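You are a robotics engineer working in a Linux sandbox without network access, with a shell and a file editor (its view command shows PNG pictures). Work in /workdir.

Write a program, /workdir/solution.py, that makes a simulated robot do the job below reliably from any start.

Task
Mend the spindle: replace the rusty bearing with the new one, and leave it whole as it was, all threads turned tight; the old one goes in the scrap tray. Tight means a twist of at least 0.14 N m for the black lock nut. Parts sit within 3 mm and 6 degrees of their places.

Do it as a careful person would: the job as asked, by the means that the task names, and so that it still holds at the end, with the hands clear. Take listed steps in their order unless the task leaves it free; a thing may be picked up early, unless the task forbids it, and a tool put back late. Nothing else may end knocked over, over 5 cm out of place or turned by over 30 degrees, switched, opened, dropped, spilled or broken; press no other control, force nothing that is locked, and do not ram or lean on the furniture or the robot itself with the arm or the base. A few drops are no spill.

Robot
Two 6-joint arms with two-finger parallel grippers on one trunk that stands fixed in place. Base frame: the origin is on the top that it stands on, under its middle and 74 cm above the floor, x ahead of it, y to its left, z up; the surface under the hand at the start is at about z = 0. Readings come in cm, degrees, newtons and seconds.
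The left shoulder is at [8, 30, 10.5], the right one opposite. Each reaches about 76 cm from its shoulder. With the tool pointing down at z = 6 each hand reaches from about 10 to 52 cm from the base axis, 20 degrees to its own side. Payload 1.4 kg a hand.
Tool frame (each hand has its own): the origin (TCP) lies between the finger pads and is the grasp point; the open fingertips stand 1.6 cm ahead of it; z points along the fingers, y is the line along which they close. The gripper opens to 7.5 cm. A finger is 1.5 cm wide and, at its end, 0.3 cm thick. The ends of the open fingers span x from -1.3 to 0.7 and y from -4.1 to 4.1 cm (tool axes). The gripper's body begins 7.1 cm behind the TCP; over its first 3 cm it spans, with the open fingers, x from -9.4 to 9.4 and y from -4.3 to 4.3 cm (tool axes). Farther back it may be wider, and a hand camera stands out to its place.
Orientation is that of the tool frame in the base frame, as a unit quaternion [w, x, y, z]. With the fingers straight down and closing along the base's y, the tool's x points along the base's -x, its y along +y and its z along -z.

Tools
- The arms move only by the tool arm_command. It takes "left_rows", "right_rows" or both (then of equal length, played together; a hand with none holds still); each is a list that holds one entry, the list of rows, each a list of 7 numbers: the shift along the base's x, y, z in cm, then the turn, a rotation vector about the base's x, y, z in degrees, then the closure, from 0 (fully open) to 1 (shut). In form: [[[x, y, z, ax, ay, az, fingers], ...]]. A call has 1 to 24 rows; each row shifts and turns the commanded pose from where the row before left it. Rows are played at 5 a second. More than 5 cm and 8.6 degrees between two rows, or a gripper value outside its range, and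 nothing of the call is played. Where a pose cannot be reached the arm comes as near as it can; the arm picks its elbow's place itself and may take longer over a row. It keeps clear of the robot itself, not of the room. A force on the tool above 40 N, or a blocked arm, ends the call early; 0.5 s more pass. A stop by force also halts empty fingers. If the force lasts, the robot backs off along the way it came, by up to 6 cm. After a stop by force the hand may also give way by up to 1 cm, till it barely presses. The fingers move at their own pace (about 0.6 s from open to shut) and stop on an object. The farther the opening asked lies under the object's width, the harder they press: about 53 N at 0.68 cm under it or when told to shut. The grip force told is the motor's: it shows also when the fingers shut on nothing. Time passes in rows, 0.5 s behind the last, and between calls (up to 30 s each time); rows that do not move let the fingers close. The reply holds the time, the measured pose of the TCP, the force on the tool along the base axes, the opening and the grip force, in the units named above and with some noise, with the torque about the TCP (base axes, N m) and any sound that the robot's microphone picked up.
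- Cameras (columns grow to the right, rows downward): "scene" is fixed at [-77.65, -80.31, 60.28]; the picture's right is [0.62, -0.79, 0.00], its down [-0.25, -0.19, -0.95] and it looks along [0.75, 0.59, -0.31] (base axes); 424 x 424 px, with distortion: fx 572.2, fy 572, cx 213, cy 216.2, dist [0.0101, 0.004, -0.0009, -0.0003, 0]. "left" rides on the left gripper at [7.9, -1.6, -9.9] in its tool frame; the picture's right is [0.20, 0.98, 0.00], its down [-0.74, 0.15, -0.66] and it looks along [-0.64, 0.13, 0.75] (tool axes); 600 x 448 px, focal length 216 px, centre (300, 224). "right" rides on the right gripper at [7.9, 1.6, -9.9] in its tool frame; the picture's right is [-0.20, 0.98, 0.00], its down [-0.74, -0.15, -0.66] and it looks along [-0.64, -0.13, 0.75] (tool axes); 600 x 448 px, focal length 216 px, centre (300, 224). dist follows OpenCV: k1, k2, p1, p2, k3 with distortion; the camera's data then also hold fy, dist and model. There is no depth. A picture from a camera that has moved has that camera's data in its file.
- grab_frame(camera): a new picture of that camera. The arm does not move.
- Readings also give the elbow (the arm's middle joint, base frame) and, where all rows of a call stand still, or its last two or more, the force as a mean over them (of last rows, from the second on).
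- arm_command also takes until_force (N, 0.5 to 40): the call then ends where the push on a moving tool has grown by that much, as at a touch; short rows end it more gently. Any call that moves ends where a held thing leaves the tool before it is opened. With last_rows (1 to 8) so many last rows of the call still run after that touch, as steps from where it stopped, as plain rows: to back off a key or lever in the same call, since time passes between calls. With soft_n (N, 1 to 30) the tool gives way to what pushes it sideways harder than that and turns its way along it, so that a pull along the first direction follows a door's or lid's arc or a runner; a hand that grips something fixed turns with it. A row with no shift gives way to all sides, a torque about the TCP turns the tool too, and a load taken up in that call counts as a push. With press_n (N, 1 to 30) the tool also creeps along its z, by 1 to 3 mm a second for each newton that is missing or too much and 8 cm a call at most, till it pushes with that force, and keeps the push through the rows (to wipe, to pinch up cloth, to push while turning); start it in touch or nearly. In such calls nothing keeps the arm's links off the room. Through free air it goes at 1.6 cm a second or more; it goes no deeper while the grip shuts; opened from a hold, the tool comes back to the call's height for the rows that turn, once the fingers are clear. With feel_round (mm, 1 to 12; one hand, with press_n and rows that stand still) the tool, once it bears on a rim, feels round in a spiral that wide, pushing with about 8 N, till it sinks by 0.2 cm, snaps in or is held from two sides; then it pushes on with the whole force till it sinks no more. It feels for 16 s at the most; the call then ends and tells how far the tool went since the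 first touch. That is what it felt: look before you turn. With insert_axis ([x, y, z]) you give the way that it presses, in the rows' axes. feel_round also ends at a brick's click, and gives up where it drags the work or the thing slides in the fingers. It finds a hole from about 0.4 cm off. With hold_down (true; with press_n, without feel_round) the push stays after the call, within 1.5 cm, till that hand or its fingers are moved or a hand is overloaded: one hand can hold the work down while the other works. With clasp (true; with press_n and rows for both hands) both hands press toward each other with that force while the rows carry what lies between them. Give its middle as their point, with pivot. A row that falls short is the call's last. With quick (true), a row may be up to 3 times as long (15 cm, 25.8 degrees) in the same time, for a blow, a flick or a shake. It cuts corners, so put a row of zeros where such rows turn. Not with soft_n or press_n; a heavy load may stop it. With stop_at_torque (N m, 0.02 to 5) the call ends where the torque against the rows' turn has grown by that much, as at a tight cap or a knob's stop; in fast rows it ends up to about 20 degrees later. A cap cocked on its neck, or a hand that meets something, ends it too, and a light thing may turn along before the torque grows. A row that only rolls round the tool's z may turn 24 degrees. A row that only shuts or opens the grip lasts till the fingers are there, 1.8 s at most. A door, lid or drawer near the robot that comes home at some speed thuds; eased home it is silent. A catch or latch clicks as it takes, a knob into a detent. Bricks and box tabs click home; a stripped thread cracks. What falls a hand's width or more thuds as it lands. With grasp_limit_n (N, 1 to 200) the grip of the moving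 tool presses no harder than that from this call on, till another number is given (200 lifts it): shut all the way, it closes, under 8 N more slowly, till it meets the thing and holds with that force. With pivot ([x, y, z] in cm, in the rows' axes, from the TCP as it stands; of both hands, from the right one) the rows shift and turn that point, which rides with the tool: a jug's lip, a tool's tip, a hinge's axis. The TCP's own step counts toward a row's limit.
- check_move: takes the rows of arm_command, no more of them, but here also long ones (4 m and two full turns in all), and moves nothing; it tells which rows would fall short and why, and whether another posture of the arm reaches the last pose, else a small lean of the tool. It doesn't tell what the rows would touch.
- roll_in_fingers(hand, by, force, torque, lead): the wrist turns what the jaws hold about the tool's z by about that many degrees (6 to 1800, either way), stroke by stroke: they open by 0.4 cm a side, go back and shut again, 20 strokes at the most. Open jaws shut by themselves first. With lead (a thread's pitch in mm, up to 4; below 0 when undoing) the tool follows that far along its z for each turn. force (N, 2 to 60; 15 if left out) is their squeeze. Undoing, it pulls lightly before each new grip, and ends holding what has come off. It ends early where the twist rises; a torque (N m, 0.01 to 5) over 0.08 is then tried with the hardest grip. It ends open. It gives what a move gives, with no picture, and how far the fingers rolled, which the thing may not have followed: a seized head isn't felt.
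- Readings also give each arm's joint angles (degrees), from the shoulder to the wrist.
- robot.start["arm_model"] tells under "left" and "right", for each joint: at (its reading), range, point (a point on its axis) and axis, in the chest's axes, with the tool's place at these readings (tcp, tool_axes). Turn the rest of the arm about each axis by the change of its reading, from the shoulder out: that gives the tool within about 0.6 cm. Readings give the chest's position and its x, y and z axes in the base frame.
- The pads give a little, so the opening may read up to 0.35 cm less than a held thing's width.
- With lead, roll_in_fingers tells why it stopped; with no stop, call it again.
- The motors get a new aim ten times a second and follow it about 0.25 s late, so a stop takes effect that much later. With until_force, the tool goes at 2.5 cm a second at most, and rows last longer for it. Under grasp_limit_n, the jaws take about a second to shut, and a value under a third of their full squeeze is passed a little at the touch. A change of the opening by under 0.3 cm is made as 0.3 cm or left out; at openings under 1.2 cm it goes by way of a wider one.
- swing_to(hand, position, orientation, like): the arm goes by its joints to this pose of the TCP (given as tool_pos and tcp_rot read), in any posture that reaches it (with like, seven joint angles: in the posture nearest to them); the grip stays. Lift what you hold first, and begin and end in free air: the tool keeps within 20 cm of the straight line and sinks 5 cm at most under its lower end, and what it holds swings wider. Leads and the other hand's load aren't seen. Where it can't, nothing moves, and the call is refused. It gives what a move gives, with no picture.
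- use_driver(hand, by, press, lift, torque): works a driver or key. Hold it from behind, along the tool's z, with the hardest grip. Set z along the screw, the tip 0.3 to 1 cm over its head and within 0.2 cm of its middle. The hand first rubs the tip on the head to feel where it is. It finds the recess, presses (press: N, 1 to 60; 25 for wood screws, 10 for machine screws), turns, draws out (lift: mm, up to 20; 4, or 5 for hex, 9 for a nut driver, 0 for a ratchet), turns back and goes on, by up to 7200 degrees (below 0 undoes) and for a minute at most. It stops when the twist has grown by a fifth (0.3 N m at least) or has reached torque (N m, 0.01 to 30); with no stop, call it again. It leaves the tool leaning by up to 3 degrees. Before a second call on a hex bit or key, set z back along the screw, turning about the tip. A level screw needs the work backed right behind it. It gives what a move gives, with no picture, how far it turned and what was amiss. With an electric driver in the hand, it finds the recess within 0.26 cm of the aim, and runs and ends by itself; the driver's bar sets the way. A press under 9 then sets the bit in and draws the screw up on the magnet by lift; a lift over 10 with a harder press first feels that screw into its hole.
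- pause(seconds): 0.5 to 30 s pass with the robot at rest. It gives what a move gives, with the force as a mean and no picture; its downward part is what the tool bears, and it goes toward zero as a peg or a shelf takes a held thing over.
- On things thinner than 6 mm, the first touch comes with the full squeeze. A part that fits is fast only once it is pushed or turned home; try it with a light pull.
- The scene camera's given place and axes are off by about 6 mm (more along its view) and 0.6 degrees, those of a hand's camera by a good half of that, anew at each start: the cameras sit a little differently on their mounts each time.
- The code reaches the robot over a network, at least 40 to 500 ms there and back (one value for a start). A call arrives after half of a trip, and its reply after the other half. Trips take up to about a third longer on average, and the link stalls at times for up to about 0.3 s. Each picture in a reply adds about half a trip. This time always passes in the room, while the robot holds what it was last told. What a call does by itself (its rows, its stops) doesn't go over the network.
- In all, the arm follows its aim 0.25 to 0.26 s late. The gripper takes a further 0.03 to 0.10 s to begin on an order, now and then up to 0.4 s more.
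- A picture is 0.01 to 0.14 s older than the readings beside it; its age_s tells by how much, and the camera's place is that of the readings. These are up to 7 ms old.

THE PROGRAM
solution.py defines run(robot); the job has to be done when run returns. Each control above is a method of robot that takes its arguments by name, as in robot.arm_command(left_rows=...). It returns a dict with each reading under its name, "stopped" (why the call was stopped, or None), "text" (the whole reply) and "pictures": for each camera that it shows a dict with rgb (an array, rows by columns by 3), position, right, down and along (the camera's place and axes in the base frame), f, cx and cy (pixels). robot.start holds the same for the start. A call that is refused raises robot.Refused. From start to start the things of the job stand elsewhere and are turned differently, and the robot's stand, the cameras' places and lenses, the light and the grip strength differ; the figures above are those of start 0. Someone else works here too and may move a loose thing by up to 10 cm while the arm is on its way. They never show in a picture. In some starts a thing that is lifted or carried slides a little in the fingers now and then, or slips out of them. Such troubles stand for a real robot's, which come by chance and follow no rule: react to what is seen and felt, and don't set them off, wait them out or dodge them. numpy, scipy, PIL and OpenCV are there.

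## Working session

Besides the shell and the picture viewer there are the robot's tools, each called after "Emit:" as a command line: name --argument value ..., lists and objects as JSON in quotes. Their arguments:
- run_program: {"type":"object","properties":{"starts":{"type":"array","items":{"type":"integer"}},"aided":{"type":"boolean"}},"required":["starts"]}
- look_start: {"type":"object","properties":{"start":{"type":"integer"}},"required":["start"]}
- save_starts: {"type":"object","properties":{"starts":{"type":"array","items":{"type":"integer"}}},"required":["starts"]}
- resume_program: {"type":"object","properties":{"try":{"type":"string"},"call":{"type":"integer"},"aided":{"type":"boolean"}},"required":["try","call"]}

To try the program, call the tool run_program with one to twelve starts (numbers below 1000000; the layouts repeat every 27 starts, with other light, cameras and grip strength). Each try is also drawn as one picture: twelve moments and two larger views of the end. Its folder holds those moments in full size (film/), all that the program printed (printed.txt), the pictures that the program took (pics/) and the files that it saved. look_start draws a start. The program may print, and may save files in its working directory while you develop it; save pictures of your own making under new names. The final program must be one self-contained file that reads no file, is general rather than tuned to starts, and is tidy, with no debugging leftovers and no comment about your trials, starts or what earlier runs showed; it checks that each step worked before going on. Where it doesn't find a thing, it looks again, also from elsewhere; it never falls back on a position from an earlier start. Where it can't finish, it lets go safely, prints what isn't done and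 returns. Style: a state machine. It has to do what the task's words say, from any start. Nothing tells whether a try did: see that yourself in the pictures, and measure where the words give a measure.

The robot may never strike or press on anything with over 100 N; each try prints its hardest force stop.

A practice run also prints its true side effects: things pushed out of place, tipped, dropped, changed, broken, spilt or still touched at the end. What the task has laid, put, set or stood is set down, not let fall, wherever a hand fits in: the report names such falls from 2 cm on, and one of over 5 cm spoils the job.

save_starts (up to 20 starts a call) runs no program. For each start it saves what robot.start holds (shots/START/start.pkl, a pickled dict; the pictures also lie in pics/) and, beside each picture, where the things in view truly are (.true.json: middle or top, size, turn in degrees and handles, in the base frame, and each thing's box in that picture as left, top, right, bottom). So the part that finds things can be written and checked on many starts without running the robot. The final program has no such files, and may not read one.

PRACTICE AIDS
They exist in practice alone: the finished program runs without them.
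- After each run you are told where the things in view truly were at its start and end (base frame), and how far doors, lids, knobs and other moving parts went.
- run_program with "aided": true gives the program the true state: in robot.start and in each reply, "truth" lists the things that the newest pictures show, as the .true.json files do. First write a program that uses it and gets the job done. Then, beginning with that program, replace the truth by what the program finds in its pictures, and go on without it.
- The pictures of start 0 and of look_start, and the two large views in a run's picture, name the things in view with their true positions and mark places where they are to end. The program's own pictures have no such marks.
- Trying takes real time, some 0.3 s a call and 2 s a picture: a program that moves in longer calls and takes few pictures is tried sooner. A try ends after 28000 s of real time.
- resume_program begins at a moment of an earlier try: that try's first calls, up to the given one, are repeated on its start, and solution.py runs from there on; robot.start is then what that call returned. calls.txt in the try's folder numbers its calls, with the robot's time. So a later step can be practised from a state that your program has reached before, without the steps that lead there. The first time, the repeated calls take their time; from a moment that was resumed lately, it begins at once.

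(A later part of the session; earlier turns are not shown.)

```bash
cd /workdir && cat src/e_bench.py src/f_job.py
```

```text
# ------------------------------------------------------------------------------------- bench

class Bench:
    """What is known of the bench: where it is bare, and where the tray and the loose parts lie."""

    CELL = .5

    def __init__(self, calibration):
        xs, ys = np.arange(-15, 60, self.CELL), np.arange(-70, 70, self.CELL)
        self.calibration, self.cells = calibration, lattice(xs, ys, [0]).reshape(len(xs), len(ys), 3)
        self.bare = np.zeros(self.cells.shape[:2], bool)
        self.places, self.tray = {}, None

    def note(self, view):
        evidence = view.evidence(self.cells, view.bench)
        seen = (evidence != 0) & (span(self.cells, view.camera.p) < 1.7 * view.camera.p[2])
        self.bare = np.where(seen, evidence > -.2, self.bare)

    def is_bare(self, place, radius):
        return self.bare[span(self.cells, place) < radius].mean() > .97

    def spots(self, arm):
        """Places where this arm could lay a part down, the best first."""
        bare = cv2.medianBlur(self.bare.astype(np.uint8), 3)
        allowed = np.ones(bare.shape, bool)
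        for part, place in self.places.items():
            bare[span(self.cells, place) < part.radius + 3] = 1
            allowed &= span(self.cells, place) > 7.7
        room = cv2.distanceTransform(bare, cv2.DIST_L2, 5) * self.CELL
        spindle, reach = self.calibration.spindle().p, arm.reach(self.cells)
        allowed &= (room > 4.5) & (reach > 17) & (reach < 36) & (span(self.cells, spindle) > 14)
        spots, room, reach = self.cells[allowed], room[allowed], reach[allowed]
        bearings = bearing_of((spots - arm.chain.base).T)
        cost = (.35 * np.abs(bearings - arm.bearing(spindle)) + 1.2 * np.abs(reach - 25) + 8 * (24 - reach).clip(0)
                + 15 * (7.5 - room).clip(0))
        chosen = []
        for spot in spots[np.argsort(cost)][:3000]:
            if all(span(spot, other) > 2.5 for other in chosen):
                chosen.append(spot)
        return chosen[:12]

    def clearance(self, pose, width, spared=None):
        """How far, sideways, a gripper at this pose keeps from all known things but the spared part."""
        spindle = self.calibration.spindle()
        blocks = [(spindle, PLATE[:2], 0, 1.5), (spindle, 0, 3.4, 4.3), (spindle, 0, 2.5, SHAFT_TOP + .7)]
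        blocks += [(Pose(place), 0, part.radius, part.height) for part, place in self.places.items() if part != spared]
        if self.tray:
            blocks += [(self.tray @ Pose(TRAY * way), TRAY[:2] * (1 - np.abs(way[:2])), .3, TRAY[2])
                       for way in ([1, 0, 0], [-1, 0, 0], [0, 1, 0], [0, -1, 0])]
        skin, gaps = pose.apply(Fingers(width).skin()), [np.inf]
        for frame, half, radius, top in blocks:
            points = frame.inverse().apply(skin)
            outside = (np.abs(points[points[:, 2] < top + .3, :2]) - half).clip(0)
            gaps += list(np.linalg.norm(outside, axis=1) - radius)
        return min(gaps)


# --------------------------------------------------------------------------------------- job

class Job:
    """The state machine. Each state is a method that checks its own result and returns the next state."""

    PITCH = 25           # the tool's lean that keeps the gripper's body off the shaft
    SWEEP = 110          # half of one stroke on the nut
    PATIENCE = 6         # how often one step may fail

    def __init__(self, robot):
        self.calibration = Calibration()
        self.left, self.right = (Arm(robot, hand, self.calibration) for hand in ("left", "right"))
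        self.arm, self.bench = self.left, Bench(self.calibration)
        self.stack, self.rise = [RUSTY] + MENDED[1:], 0.      # rise: of the top part, above its seat
        self.spindle_seen, self.calibrated, self.missing = False, set(), [NEW]
        self.nut_engaged, self.nut_turned, self.scrapped, self.tight = True, 0., False, False
        self.failures = Counter()

    def run(self, state=None):
        state = state or self.retract
        while state:
            try:
                state = state()
            except (Trouble, self.arm.robot.Refused) as trouble:
                print("%s: %s" % (state.__name__, trouble))
                step = state.__name__, len(self.stack), self.scrapped
                self.failures[step] += 1
                hopeless = self.failures[step] >= self.PATIENCE or sum(self.failures.values()) > 6 * self.PATIENCE
                state = self.give_up if hopeless else self.recover

    # what the states share

    @property
    def spindle(self):
        return self.calibration.spindle().p

    def on_shaft(self, level):
        return self.spindle + UP * level

    def nearest_arms(self, place):
        return sorted((self.left, self.right), key=lambda arm: arm.reach(place))

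    def next_part(self):
        """The part to be taken from the bench next, if any."""
        if RUSTY in self.stack or NUT in self.stack:
            return None
        return MENDED[len(self.stack)] if self.scrapped else RUSTY

    def overview(self, arm, bearing):
        return arm.facing(arm.point(17, bearing, 21), 18)

    def rest(self, arm):
        arm.travel(self.overview(arm, 0))

    def use(self, arm):
        """Makes this the working arm, after the other has drawn back."""
        if arm is not self.arm:
            self.rest(self.arm)
            self.arm = arm
        return arm

    def sight_spindle(self):
        """Takes a picture and calibrates the working arm by the spindle in it."""
        for _ in range(2):
            view = self.arm.look()
            if self.arm.locate_spindle(view, spindle_solid(self.stack, self.rise)):
                return view
        raise Trouble("the spindle does not look as expected")

    def height_on_shaft(self, view, part, lowest):
        """Where a part is seen on the shaft (the middle of its underside), or None."""
        frame, shaft = view.camera.inverse(), Solid([(*self.spindle[:2], .85, 0, SHAFT_TOP)])
        hidden = lambda points: view.behind_fingers(points) | shaft.blocks(view.camera.apply(points), view.camera.p)
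        best, found = .3, None
        for level in np.arange(lowest - .2, SHAFT_TOP + .2, .5):
            aside = within(.7 if level > SHAFT_TOP - .5 else .08, .08)
            places = self.on_shaft(level) + lattice(aside, aside, np.arange(0, .5, .05))
            scores = view.rate(part_solid(part), frame, places + UP * part.height / 2, hidden)
            scores -= .1 * span(places, self.spindle)
            if scores.max() > best:
                best, found = scores.max(), places[scores.argmax()]
        return found

    def check_grip(self):
        arm = self.arm
        if not arm.spans(arm.load.part):
            raise Trouble("the %s has left the fingers" % arm.load.part.name)

    def plan(self, arm, options, width, spared=None):
        """The first of some (pose, ...) options that keeps clear of things and that the arm can reach."""
        rooms = [self.bench.clearance(option[0], width, spared) for option in options]
        for least, most in ((1.2, np.inf), (.4, 1.2)):
            for option, room in zip(options, rooms):
                if least <= room <= most and arm.can_reach(option[0]):
                    return option
        return None

    def swivels(self, arm):
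        return [arm.side * swivel for swivel in (0, 20, 35, 50, -30, 70, -60, 95, -90)]

    def lay_down(self, place, swivel, width):
        """Lowers the held part till it bears at a place, lets go, and finds where it then lies."""
        arm, part = self.arm, self.arm.load.part
        arm.slide(arm.placing(place + 1.5 * UP, swivel), until_force=15)
        arm.settle(arm.placing(place + 1.2 * UP, swivel), .3, .5, 2)
        for depth in (.5, .5, 1., 1.5):
            self.check_grip()
            arm.slide(arm.placing(place - depth * UP, swivel), pace=.4, until_force=9)
            height = arm.load_place[2] - place[2]
            if .25 - depth < height < .6:
                break
        if height > 1.2:
            raise Trouble("something is in the way of the " + part.name)
        laid = arm.load_place
        arm.release(width)
        self.missing.append(part)
        arm.slide(arm.pose.shifted(4.5 * UP))
        found = arm.look().match_part(part, laid, 1.5)
        if found is None:
            raise Trouble("the %s is not where it was laid" % part.name)
        self.missing.remove(part)
        return found

    # states

    def retract(self):
        """Draws both hands back from where they start."""
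        for arm in (self.right, self.left):
            arm.opening = arm.OPEN
            if not arm.slide(self.overview(arm, 0), pace=3):
                raise Trouble("the %s arm was stopped on its way" % arm.hand)
        return self.decide

    def decide(self):
        """Chooses the next step from where the parts are."""
        load, top = self.arm.load, self.stack[-1] if self.stack else None
        if not self.spindle_seen:
            return self.find_spindle
        if len(self.calibrated) < 2:
            return self.calibrate
        if load and load.part is RUSTY:
            return self.scrap
        if load:
            return self.put_on if load.part is self.next_part() and abs(load.pitch - self.PITCH) < 5 else self.park
        if not self.bench.tray:
            return self.find_tray
        if self.missing:
            return self.find_part
        if RUSTY in self.stack:
            return self.unscrew if self.nut_engaged else self.take_off
        if top and self.rise > (THREAD_LENGTH + .25 if top is NUT else .25):
            return self.take_off
        if top is not NUT:
            return self.pick
        return self.finish if self.tight else self.screw

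    def find_spindle(self):
        for bearing, arm in product((65, 35, 90), (self.left, self.right)):
            self.use(arm).travel(self.overview(arm, -arm.side * bearing))
            view = arm.look()
            for place in view.spindle_places():
                self.calibration.x[:3] = place
                if arm.locate_spindle(view, spindle_solid(self.stack)):
                    self.spindle_seen = True
                    return self.decide
        raise Trouble("the spindle was not found")

    def calibrate(self):
        """Looks at the spindle from several poses with one arm, and over that arm's side of the bench."""
        arm = self.use(self.arm if self.arm.hand not in self.calibrated else
                       self.left if self.arm is self.right else self.right)
        arm.travel(self.overview(arm, arm.bearing(self.spindle)))
        arm.locate_spindle(arm.look(), spindle_solid(self.stack))
        matched = 0
        for back, aside, z, pitch, swivel in ((4, 0, 21.5, 20, 0), (0, 2, 20.5, 25, -30), (2, -2, 20, 18, 35)):
            point = arm.point(arm.reach(self.spindle) - back, arm.bearing(self.spindle) + 2 * aside, z)
            arm.slide(arm.facing(point, pitch, swivel))
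            matched += arm.locate_spindle(arm.look(), spindle_solid(self.stack))
        if matched < 2 or not arm.mount_known:
            raise Trouble("the %s arm could not be calibrated" % arm.hand)
        self.calibrated.add(arm.hand)
        for bearing in (-55, -5, 45):
            arm.travel(self.overview(arm, arm.side * bearing))
            self.take_stock(arm.look())
        return self.decide

    def take_stock(self, view):
        """Notes the bare bench, the tray and the missing parts in a view from above."""
        self.bench.note(view)
        self.bench.tray = self.bench.tray or view.find_tray()
        for part in list(self.missing):
            place = view.search_part(part, self.bench.places.values())
            if place is not None:
                self.bench.places[part] = place
                self.missing.remove(part)

    def search(self, arms, found):
        """Looks over the bench, first from above, then toward the arms' feet, then far out, till found()."""
        def poses(arm):
            bearings = sorted(arm.side * np.arange(-90, 91, 45), key=lambda b: abs(b - arm.bearing(arm.pose.p)))
            yield [arm.facing(arm.point(17, b, 16), 4) for b in bearings]
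            yield [arm.facing(arm.point(20, arm.side * b, 15), 0, arm.side * swivel)
                   for b, swivel in ((-10, -100), (-40, -100), (-50, 100), (0, 100))]
            yield [arm.facing(arm.point(21, b, 27), 35) for b in bearings]

        for stage, arm in product(range(3), arms):
            for pose in list(poses(self.use(arm)))[stage]:
                if self.bench.clearance(pose, arm.OPEN) > 2:
                    arm.travel(pose)
                    self.take_stock(arm.look())
                    if found():
                        return True
        return False

    def find_tray(self):
        if not self.search([self.right, self.left], lambda: self.bench.tray):
            raise Trouble("the scrap tray was not found")
        return self.decide

    def find_part(self):
        """Looks for a missing part on the shaft and all over the bench."""
        arm, part = self.arm, self.missing[0]
        arm.opening = arm.OPEN
        if arm.pose.p[2] < 10:
            arm.travel(Pose(at_height(arm.pose.p, 10), arm.pose.R))
        view = arm.look()
        self.take_stock(view)
        if part in self.missing and not any(other.seat >= part.seat for other in self.stack):
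            arm.travel(arm.gripping(self.on_shaft(SHAFT_TOP + 2.2), 0, self.PITCH))
            view = self.sight_spindle()
            floor = self.stack[-1].seat + self.stack[-1].height if self.stack else RUSTY.seat
            place = self.height_on_shaft(view, part, floor)
            if place is not None and view.has_colour(part, place):
                self.missing.remove(part)
                self.stack.append(part)
                self.rise = place[2] - part.seat
                return self.decide
            self.take_stock(view)
        arms = sorted((self.left, self.right), key=lambda other: other is not arm)
        if part in self.missing and not self.search(arms, lambda: part not in self.missing):
            raise Trouble("the %s was not found" % part.name)
        return self.decide

    def reach_round_nut(self):
        """Brings the nearer hand upright round the nut."""
        arm = self.use(self.nearest_arms(self.spindle)[0])
        arm.opening = 2 * NUT.radius + 2
        arm.travel(arm.facing(self.on_shaft(arm.HIGH), 12))
        self.sight_spindle()
        arm.settle(arm.facing(self.on_shaft(arm.HIGH - .6), 8), .25, .5, 2)
        if not arm.slide(arm.facing(self.nut_grip(), 0), pace=1, until_force=15):
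            raise Trouble("the fingers met something on their way round the nut")
        self.measure_nut()
        return arm

    def nut_grip(self):
        return self.on_shaft(NUT.seat + self.rise * .85 + 1.2)

    def measure_nut(self):
        place = self.height_on_shaft(self.sight_spindle(), NUT, NUT.seat)
        if place is None:
            raise Trouble("the nut was not seen")
< truncated lines 322-324 >
...queeze, step=13., press=0., **options):
        """One stroke on the nut, undoing (1) or doing up (-1). Returns its angle and whether it ran to its end."""
        arm = self.arm
        arm.twist(self.nut_grip(), -way * self.SWEEP)
        arm.settle(arm.facing(self.nut_grip(), 0, -way * self.SWEEP), .2, .3, 2)
        start, arm.opening = arm.swivel(), 2 * NUT.radius - squeeze
        ended = arm.twist(self.nut_grip(), way * self.SWEEP, way * .09 - press, step, **options)
        angle, gripped = abs(arm.swivel() - start), arm.spans(NUT)
        arm.opening = 2 * NUT.radius + 1.5
        if not gripped:
            raise Trouble("the fingers missed the nut")
        self.rise = np.clip(self.rise + way * angle / 360 * THREAD_PITCH, 0, THREAD_LENGTH)
        return angle, ended

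    def leave_nut(self):
        arm = self.arm
        arm.opening = 2 * NUT.radius + 2
        arm.twist(self.nut_grip(), 0)
        arm.slide(arm.facing(self.on_shaft(arm.HIGH + .5), 14))

    def unscrew(self):
        """Turns the nut off its thread; it stays lying on the shaft."""
        self.reach_round_nut()
        needed = max(360, (THREAD_LENGTH - self.rise) / THREAD_PITCH * 360 + 150)
        for count in range(18):
            needed -= self.stroke(1, 1. if count == 0 or self.failures else .5)[0]
            if count % 3 == 2 or needed < 0:
                self.measure_nut()
            if needed < 0 and self.rise > THREAD_LENGTH - .12:
                self.leave_nut()
                self.nut_engaged = False
                return self.decide
        raise Trouble("the nut does not come off")

    def take_off(self):
        """Lifts the top part off the shaft."""
        part = self.stack[-1]
        arm = self.use(self.nearest_arms(self.bench.tray.p)[0] if part is RUSTY else self.parking_arm())
        grasp = lambda place: arm.gripping(place, part.gap, self.PITCH)
        arm.opening = 2 * part.radius + 1.5
        arm.travel(grasp(self.on_shaft(max(SHAFT_TOP, part.seat + self.rise + part.height) + 1)))
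        place = self.height_on_shaft(self.sight_spindle(), part, min(part.seat, part.seat + self.rise))
        if place is None:
            self.missing.append(self.stack.pop())
            self.rise = 0.
            raise Trouble("the %s is not on the shaft" % part.name)
        balanced = place[2] > SHAFT_TOP - .2
        self.rise = place[2] - part.seat if abs(place[2] - part.seat - self.rise) > .3 else self.rise
        offset = at_height((place - self.spindle) * balanced, part.seat + self.rise)
        arm.slide(grasp(self.spindle + offset + (part.height + .5) * UP), pace=1.5, until_force=15)
        self.sight_spindle()
        arm.settle(grasp(self.spindle + offset + (part.height + .1) * UP), .2, .4, 2)
        goal = grasp(self.spindle + offset)
        arm.slide(goal, pace=.5, until_force=12)
        arm.settle(goal, .15, .12)
        if np.linalg.norm(goal.p - arm.pose.p) > .45:
            raise Trouble("the fingers did not get round the " + part.name)
        arm.grip(part, self.spindle + offset)
        for force in (14, 18, 22):
            arm.slide(arm.placing(self.on_shaft(SHAFT_TOP + 1.1)), pace=1, until_force=force)
            if arm.load_place[2] > SHAFT_TOP + .5 or not arm.spans(part):
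                break
            if part is NUT and arm.load_place[2] < NUT.seat + self.rise + .4 and force > 15:
                arm.release(2 * part.radius + 1.5)
                self.nut_engaged = RUSTY in self.stack
                raise Trouble("the nut is still on its thread")
        self.stack.pop()
        self.rise = 0.
        self.check_grip()
        if not arm.locate_load(arm.look()) or arm.load_place[2] < SHAFT_TOP + .2:
            raise Trouble("the %s did not come clear of the shaft" % part.name)
        return self.decide

    def parking_arm(self):
        """The arm on the side away from the tray."""
        return self.nearest_arms(self.bench.tray.p)[1]

    def park(self):
        """Lays the held part on a bare spot of the bench."""
        arm, part = self.arm, self.arm.load.part
        width = 2 * part.radius + 1.4
        for _ in range(4):
            options = [(arm.placing(spot, swivel), spot, swivel)
                       for spot in self.bench.spots(arm) for swivel in self.swivels(arm)[:3]]
            option = self.plan(arm, options, width)
            if option is None:
                arm.travel(self.overview(arm, arm.side * self.failures.total() * 20 % 80))
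                self.bench.note(arm.look())
                raise Trouble("there is no room for the " + part.name)
            pose, spot, swivel = option
            arm.travel(pose.shifted(8 * UP))
            self.check_grip()
            view = arm.look()
            arm.locate_load(view)
            self.bench.note(view)
            if self.bench.is_bare(spot, 4):
                self.bench.places[part] = self.lay_down(spot, swivel, width)
                return self.decide
        raise Trouble("no bare spot was found for the " + part.name)

    def scrap(self):
        """Lays the rusty bearing in the tray."""
        arm, width = self.arm, 2 * RUSTY.radius + .9
        for _ in range(4):
            if not self.bench.tray and not self.search([arm], lambda: self.bench.tray):
                raise Trouble("the scrap tray was not found")
            tray = self.bench.tray
            floor = sorted(lattice([-1, 0, 1], [-2.2, 0, 2.2], [TRAY_FLOOR]), key=np.linalg.norm)
            options = [(arm.placing(tray.apply(spot), swivel), spot, swivel)
                       for spot in floor for swivel in self.swivels(arm)]
            option = self.plan(arm, options, width)
            if option is None:
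                raise Trouble("the scrap tray cannot be reached")
            pose, spot, swivel = option
            for height in (9, 4.5):
                arm.travel(arm.placing(tray.apply(spot) + height * UP, swivel))
                self.check_grip()
                view = arm.look()
                arm.locate_load(view)
                self.bench.tray = view.find_tray()
                if not self.bench.tray or span(self.bench.tray.p, tray.p) > 1.5:
                    break
                tray = Pose(self.bench.tray.p, tray.R)
            else:
                place = self.lay_down(tray.apply(spot), swivel, width)
                self.scrapped = self.in_tray(place)
                if not self.scrapped:
                    self.bench.places[RUSTY] = place
                return self.decide
        raise Trouble("the scrap tray was not where it had been")

    def in_tray(self, place):
        return bool((np.abs(self.bench.tray.inverse().apply(place)[:2]) < TRAY[:2] - RUSTY.radius + .6).all())

    def plan_grasp(self, part):
        """An arm, a lean and a swivel for taking a part from the bench, at the working lean if it can be."""
        place, width = self.bench.places[part], 2 * part.radius + 1.8
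        arms = self.nearest_arms(self.bench.tray.p if part is RUSTY else place)
        for arm in arms:
            if arm.reach(place) < 48:
                self.use(arm).travel(self.overview(arm, arm.bearing(place))) if arm.reach(place) < 23 else self.use(arm)
                options = [(arm.gripping(place, part.gap, pitch, swivel), pitch, swivel)
                           for pitch in (self.PITCH, 12, 0, -12, -24) for swivel in self.swivels(arm)]
                option = self.plan(arm, options, width, part)
                if option:
                    return arm, option[1], option[2]
        raise Trouble("the %s cannot be reached" % part.name)

    def pick(self):
        """Takes the next part from the bench, looking for it again on the way down."""
        part = self.next_part()
        arm, pitch, swivel = self.plan_grasp(part)
        grasp = lambda height: arm.gripping(self.bench.places[part] + height * UP, part.gap, pitch, swivel)
        arm.opening = 2 * part.radius + 1.8
        for height, reach in ((7.5, 2.4), (3., 1.)):
            arm.travel(grasp(height))
            expected = self.bench.places.pop(part)
            found = arm.look().match_part(part, expected, reach)
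            if found is None:
                self.missing.append(part)
                raise Trouble("the %s is not where it was" % part.name)
            self.bench.places[part] = found
        arm.settle(grasp(part.height + .4), .2, .4, 3)
        arm.slide(grasp(0), pace=.5, until_force=12)
        arm.settle(grasp(0), .18, .12)
        if np.linalg.norm(grasp(0).p - arm.pose.p) > .5:
            raise Trouble("the fingers did not get round the " + part.name)
        arm.grip(part, self.bench.places[part])
        del self.bench.places[part]
        arm.slide(arm.pose.shifted(3 * UP))
        self.check_grip()
        if not arm.locate_load(arm.look()):
            raise Trouble("the %s was not seen in the fingers" % part.name)
        return self.decide

    def aim(self, level):
        """Looks at the shaft and the held part, and brings the part over the shaft at a level."""
        arm = self.arm
        self.check_grip()
        if not arm.locate_load(self.sight_spindle()):
            raise Trouble("the %s was not seen in the fingers" % arm.load.part.name)
        arm.settle(arm.placing(self.on_shaft(level)), .07, .15, 5)

    def feel_for_shaft(self, radius):
        """Bears down lightly and circles, so that the held part drops over what it rests on."""
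        arm = self.arm
        below = self.on_shaft(arm.load_place[2] - .45)
        spiral = [below + turn(UP * 45 * k) @ [radius * min(1, (k + 2) / 14), 0, 0] for k in range(21)]
        arm.play(arm.leading(arm.route([arm.placing(point) for point in spiral + [below]])))

    def put_on(self):
        """Slips the held part over the shaft and lets it go on its seat."""
        arm, part = self.arm, self.arm.load.part
        seat = part.seat + (THREAD_LENGTH if part is NUT else 0)
        arm.travel(arm.placing(self.on_shaft(SHAFT_TOP + 1.1)))
        self.aim(SHAFT_TOP + .55)
        self.aim(SHAFT_TOP + .25)
        if abs(arm.load.pitch - self.PITCH) > 5:
            return self.decide
        radius = .25
        for _ in range(7):
            arm.slide(arm.placing(self.on_shaft(max(seat - .3, min(arm.load_place[2], SHAFT_TOP) - 1.6))),
                      pace=.4, until_force=7)
            self.check_grip()
            if arm.load_place[2] < max(seat + .2, SHAFT_TOP - 1):
                break
            self.feel_for_shaft(radius)
            radius += .08
            if radius > .45 and arm.load_place[2] > SHAFT_TOP - .25:
                raise Trouble("the %s did not go over the shaft" % part.name)
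        for force in (9, 12, 15, 18):
            if arm.load_place[2] < seat + .12:
                break
            arm.slide(arm.placing(self.on_shaft(seat - .3)), pace=.5, until_force=force)
            self.check_grip()
            if arm.load_place[2] > seat + .5:
                self.feel_for_shaft(.2)
        if arm.load_place[2] > seat + 1.2:
            raise Trouble("the %s sticks on the shaft" % part.name)
        arm.release(2 * part.radius + 1.4)
        self.missing.append(part)
        arm.slide(arm.gripping(self.on_shaft(max(SHAFT_TOP, seat + part.height) + 1.2), 0, self.PITCH))
        view = arm.look()
        arm.locate_spindle(view, spindle_solid(self.stack + [part], seat - part.seat))
        place = self.height_on_shaft(view, part, part.seat)
        if place is None:
            raise Trouble("the %s is not on the shaft" % part.name)
        self.missing.remove(part)
        self.stack.append(part)
        self.rise = place[2] - part.seat
        if place[2] > seat + .25:
            raise Trouble("the %s is not on its seat" % part.name)
        self.rise = seat - part.seat
        return self.decide

    def screw(self):
        """Runs the nut down its thread."""
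        self.reach_round_nut()
        for count in range(20):
            starting, near = self.rise > THREAD_LENGTH - .2, self.rise < .15
            _, ended = self.stroke(-1, .5, 8 if near else 13, .3 * starting, stop_at_torque=.15)
            if not ended or near or count % 3 == 2:
                self.arm.release(self.arm.opening)
                self.measure_nut()
            if not ended and self.rise < .15:
                return self.tighten
        raise Trouble("the nut does not run down")

    def tighten(self):
        """Turns the nut on in small steps till the wrist, which gives like a spring, lags enough."""
        arm = self.arm
        arm.twist(self.nut_grip(), 70)
        arm.settle(arm.facing(self.nut_grip(), 0, 70), .12, .2)
        arm.set_opening(2 * NUT.radius - 1.1)
        if not arm.spans(NUT):
            raise Trouble("the fingers missed the nut")
        goal, lag = arm.swivel(), 0
        while lag < 2.8 and goal > -40:
            goal -= 3
            arm.play([arm.joints_for(arm.facing(self.nut_grip(), 0, goal), arm.q)])
            lag = abs(arm.command[5] - arm.q[5])
        arm.release(2 * NUT.radius + 2)
        self.measure_nut()
        self.leave_nut()
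        if lag < 2.8 or self.rise > .2:
            raise Trouble("the nut is not tight")
        self.rise, self.tight = 0., True
        return self.decide

    def recover(self):
        """Finds out whether the hand still holds its part, and lifts it clear."""
        arm = self.arm
        if arm.load and not arm.spans(arm.load.part):
            self.missing.append(arm.load.part)
            arm.load = None
        if not arm.load:
            arm.set_opening(max(arm.width + .8, arm.opening))
        at_spindle = span(arm.pose.p, self.spindle) < 5
        arm.slide(arm.pose.shifted(UP * max(0, arm.HIGH - arm.pose.p[2] if at_spindle else 5 - arm.pose.p[2])),
                  pace=1, until_force=25)
        return self.decide

    def finish(self):
        self.rest(self.arm)
        print("The spindle is mended and the rusty bearing is in the scrap tray.")

    def give_up(self):
        """Sets down what is held, draws the hands back and says what is left to do."""
        arm = self.arm
        for step in (self.park, self.lower_and_release, lambda: self.rest(arm)):
            try:
                if arm.load or step not in (self.park, self.lower_and_release):
                    step()
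            except (Trouble, arm.robot.Refused) as trouble:
                print("give_up: %s" % trouble)
        undone = [] if self.scrapped else ["the rusty bearing is not in the scrap tray"]
        undone += ["the %s is not on the spindle" % part.name for part in MENDED if part not in self.stack]
        print("Not done: " + "; ".join(undone + ["the lock nut has not been tightened"] * (not self.tight)) + ".")

    def lower_and_release(self):
        arm = self.arm
        arm.slide(arm.pose.shifted(-UP * (arm.load_place[2] + .5)), pace=.5, until_force=12)
        arm.release(2 * arm.load.part.radius + 1.4)


def run(robot):
    Job(robot).run()
```

```bash
cd /workdir && cat dev/h.py dev/v.sh dev/lg.py dev/load.py
```

```text
import pickle,builtins,time,zlib,traceback
np.set_printoptions(precision=2,suppress=True,linewidth=240)
_OUT=open('log.txt','w');LOG=[];G={}
def log(*a): builtins.print(*a,file=_OUT,flush=True)
def print(*a): log('!!!',*a);builtins.print(*a)
TN={'lock nut':'nut','thrust collar':'collar','toothed pulley':'pulley','flinger ring':'flinger','red bearing':'red bearing','spacer sleeve':'sleeve','rusty bearing':'rusty','new bearing':'new bearing'}
PARTS={p.name:p for p in MENDED+[RUSTY]}
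class Counted:
    def __init__(s,r,n=0): s._r=r;s.n=n;s.start=r.start;s.Refused=r.Refused;s.last=r.start;s.truth={};s.pics=0
    def __getattr__(s,k):
        if k.startswith('_'): raise AttributeError(k)
        def call(**g):
            s.n+=1;r=getattr(s._r,k)(**g)
            if k=='grab_frame':
                s.pics+=1;s.frame=r
                for t in r.get('truth') or []:
                    if 'centre' in t: s.truth[t['name']]=t
                if s.pics==1: log('frame keys',list(r))
            elif k!='check_move':
                s.last=r
                x=[l for l in r['text'].split('\n') if any(w in l for w in('reach','sound','heard','hears'))]
                if r['stopped'] or x: log('      STOP',s.n,r['stopped'],x)
            return r
        return call
def checkpoint(robot,job):
    class P(pickle.Pickler):
        def persistent_id(s,o):
            if isinstance(o,Counted): return 'robot'
            if isinstance(o,Part): return 'P:'+o.name
            if isinstance(o,type) and globals().get(o.__name__) is o and o.__module__ not in('scipy.spatial._qhull','scipy.spatial.transform._rotation','collections'): return o.__name__
    cells=job.bench.cells;job.bench.cells=None
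    with open('ck_%d.pkl'%robot.n,'wb') as f: P(f).dump(job)
    job.bench.cells=cells
def restore(robot,path):
    class U(pickle.Unpickler):
        def persistent_load(s,k): return robot if k=='robot' else PARTS[k[2:]] if k.startswith('P:') else globals()[k]
    robot.n=int(path.split('ck_')[1][:-4]);job=U(open(path,'rb')).load();job.bench.cells=Bench(None).cells
    return job
def wrap(cls,name,after=None,before=None):
    f=getattr(cls,name)
    def g(s,*a,**k):
        if before: before(s,*a,**k)
        r=f(s,*a,**k)
        if after: after(s,r,*a,**k)
        return r
    g.__name__=name;setattr(cls,name,g)
def where(a):
    S=a.calibration.spindle().p;r=a.robot.last;h=a.hand
    p=a.load_place if a.load else a.pose.p;near=span(p,S)<5
    return '%s%s %s lag %s F %s w %.2f/%.0f'%('load' if a.load else 'tcp','-S' if near else '',p-S*near,a.pose_at(a.command).p-a.pose.p,np.array(r[h+'_wrist_force']),a.width,r[h+'_finger_force'])
def true(robot,part):
    for t in robot.frame.get('truth') or []:
        if TN[part.name] in t['name'] and 'centre' in t: return 'true %s tilt %s'%(np.array(t['centre'])-UP*part.height/2,t['tilt'])
    return ''
def state_in(j):
    r=j.arm.robot;log('==',sys._getframe(1).f_locals['name'],'call',r.n,'t',r.last['t'],j.arm.hand,[p.name.split()[0] for p in j.stack],'rise %.2f'%j.rise,'load',j.arm.load and j.arm.load.part.name,'cpu %.0f'%time.process_time())
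import sys
for n in 'retract find_spindle calibrate find_tray find_part unscrew take_off park scrap pick put_on screw tighten recover finish give_up'.split():
    def mk(n): return lambda j:log('==',n,'call',j.arm.robot.n,'t',j.arm.robot.last['t'],j.arm.hand,[p.name.split()[0] for p in j.stack],'rise %.2f'%j.rise,'load',j.arm.load and j.arm.load.part.name,'cpu %.0f'%time.process_time()) or G.update(state=n)
    wrap(Job,n,before=mk(n))
wrap(Job,'decide',before=lambda j:checkpoint(j.arm.robot,j))
def looked(a,v):
    r=a.robot;d=dict(r.frame['pictures'][a.hand]);d['rgb']=cv2.imencode('.png',np.ascontiguousarray(d['rgb']))[1]
    j=G['job'];LOG.append(dict(n=r.n,state=G.get('state'),hand=a.hand,pic=d,truth=r.frame.get('truth'),view=v,w=a.width,q=a.q.copy(),stack=[p.name for p in j.stack],rise=j.rise))
    flush(1)
def flush(keep):
    while len(LOG)>keep:
        e=LOG.pop(0);v=e.pop('view');e.update(cam=(v.camera.p,v.camera.R),mount=(v.mount.p,v.mount.R),load=v.load and (v.load.part.name,v.load.pose.p,v.load.pose.R),x=getattr(v,'x',None) if getattr(v,'x',None) is not None else G['job'].calibration.x.copy())
        with open('views.pkl','ab') as f: pickle.dump(e,f)
wrap(Arm,'look',looked)
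_fit=fit_edges
def fit_edges(*a,**k): G['fit']=_fit(*a,**k);return G['fit']
_rate=View.rate
def rate(s,*a,**k): r=_rate(s,*a,**k);G['rate']=max(G.get('rate',0),r.max());return r
View.rate=rate
def sc(): return 'rate %.2f'%G.pop('rate',0)
def ft(): return 'sup %.2f/%d'%(G['fit'].support,G['fit'].count)
def spindled(a,r,v,s): v.x=a.calibration.x.copy();log('   spindle',a.robot.n,r,ft(),G['fit'].x,'S',a.calibration.x[:3])
wrap(Arm,'locate_spindle',spindled)
wrap(Arm,'locate_load',lambda a,r,v:log('   held',a.robot.n,r,sc(),ft(),G['fit'].x,'p',a.load.pose.p,'pitch %.1f'%a.load.pitch,where(a),true(a.robot,a.load.part)))
wrap(View,'match_part',lambda v,r,p,pl,reach,*a:(r is not None or not a) and log('   match',G['job'].arm.robot.n,p.name,r,'from',pl,sc(),ft(),true(G['job'].arm.robot,p)),lambda *a:G.pop('rate',0))
wrap(View,'find_tray',lambda v,r:r and log('   tray',r.p,'%.0f'%bearing_of(r.R[:,0]),ft(),G['job'].arm.robot.truth.get('scrap tray',{}).get('centre')))
wrap(Job,'height_on_shaft',lambda j,r,v,p,l:log('   shaft',j.arm.robot.n,p.name,None if r is None else r-j.spindle,sc(),true(j.arm.robot,p)))
wrap(Job,'plan',lambda j,r,a,o,*x:log('   plan',r and r[1:],'call',a.robot.n))
wrap(Job,'stroke',lambda j,r,*a,**k:log('   stroke','%.0f'%r[0],r[1],'rise %.2f'%j.rise,where(j.arm),'Tz',j.arm.robot.last[j.arm.hand+'_ft_torque'][2]))
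wrap(Job,'feel_for_shaft',lambda j,r,x:log('   feel %.2f'%x,where(j.arm)))
wrap(Arm,'slide',lambda a,r,*s,**k:('until_force' in k or not r) and log('   slide',a.robot.n,r,k.get('until_force'),'miss',a.pose.p-s[-1].p,where(a)))
wrap(Arm,'settle',lambda a,r,g,*x:log('   settle',a.robot.n,a.robot.n-G['n0'],'miss',a.pose.p-g.p),lambda a,*x:G.update(n0=a.robot.n))
wrap(Arm,'grip',lambda a,r,p,pl:log('   grip',p.name,'dw %.2f'%(a.width-2*p.radius),a.load.pose.p,'pitch %.1f'%a.load.pitch))
wrap(Arm,'release',before=lambda a,w:log('   release',where(a),'lag6 %.1f'%(a.command[5]-a.q[5]),'Tz',a.robot.last[a.hand+'_ft_torque'][2]))
wrap(Arm,'calibrate_mount',lambda a,r,p:log('   mount',a.hand,a.mount_known))
RESUME=None
def run(robot):
    robot=Counted(robot)
    try:
        G['job']=job=restore(robot,RESUME) if RESUME else Job(robot)
        job.run(job.decide if RESUME else None)
    except Exception: log(traceback.format_exc());raise
    finally:
        flush(0);log('END call',robot.n,'t',robot.last['t'],'pics',robot.pics,'cpu %.0f'%time.process_time())
#!/bin/bash
# compact log view
sed -e 's/\[.rusty.*\] rise/rise/; s/\[.new.*\] rise/rise/; s/stopped in row \([0-9]*\) ([a-z]* hand): the force on the tool changed by as much as was asked.*/F/; s/; the commanded pose[a-z ,]*//; s/  */ /g; s/np.float64//g; s/\[ /[/g; s/ \]/]/g' "$1" | grep -v "STOP [0-9]* F$"
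exec(open('/workdir/dev/load.py').read())
def logs(d): return pickle.load(open(f'/workdir/runs/{d}/log.pkl','rb'))
import pickle,glob,sys
exec(''.join(open(f).read() for f in sorted(glob.glob('/workdir/src/*.py'))))
np.set_printoptions(precision=2,suppress=True,linewidth=220)
class Rb:
    def __init__(s,n): s.start=pickle.load(open(f'/workdir/shots/{n}/start.pkl','rb'))
def tile(ims,cols):
    h=max(i.shape[0] for i in ims);w=max(i.shape[1] for i in ims)
    M=np.zeros((h*((len(ims)+cols-1)//cols),w*cols,3),np.uint8)
    for k,i in enumerate(ims): M[h*(k//cols):h*(k//cols)+i.shape[0],w*(k%cols):w*(k%cols)+i.shape[1]]=i
    return M
def crop(rgb,x0,y0,w,h,sc,pts=(),label='',gamma=1):
    x0=int(np.clip(x0,0,rgb.shape[1]-w));y0=int(np.clip(y0,0,rgb.shape[0]-h))
    im=cv2.resize((255*(np.asarray(rgb)[y0:y0+h,x0:x0+w,::-1]/255.)**gamma).astype(np.uint8),None,fx=sc,fy=sc,interpolation=cv2.INTER_CUBIC)
    for u in pts: cv2.circle(im,tuple(int(v) for v in np.round((u-[x0,y0]+.5)*sc-.5)),1,(0,255,255),-1)
    cv2.putText(im,label,(3,12),0,.4,(0,0,255),1)
    return im
```

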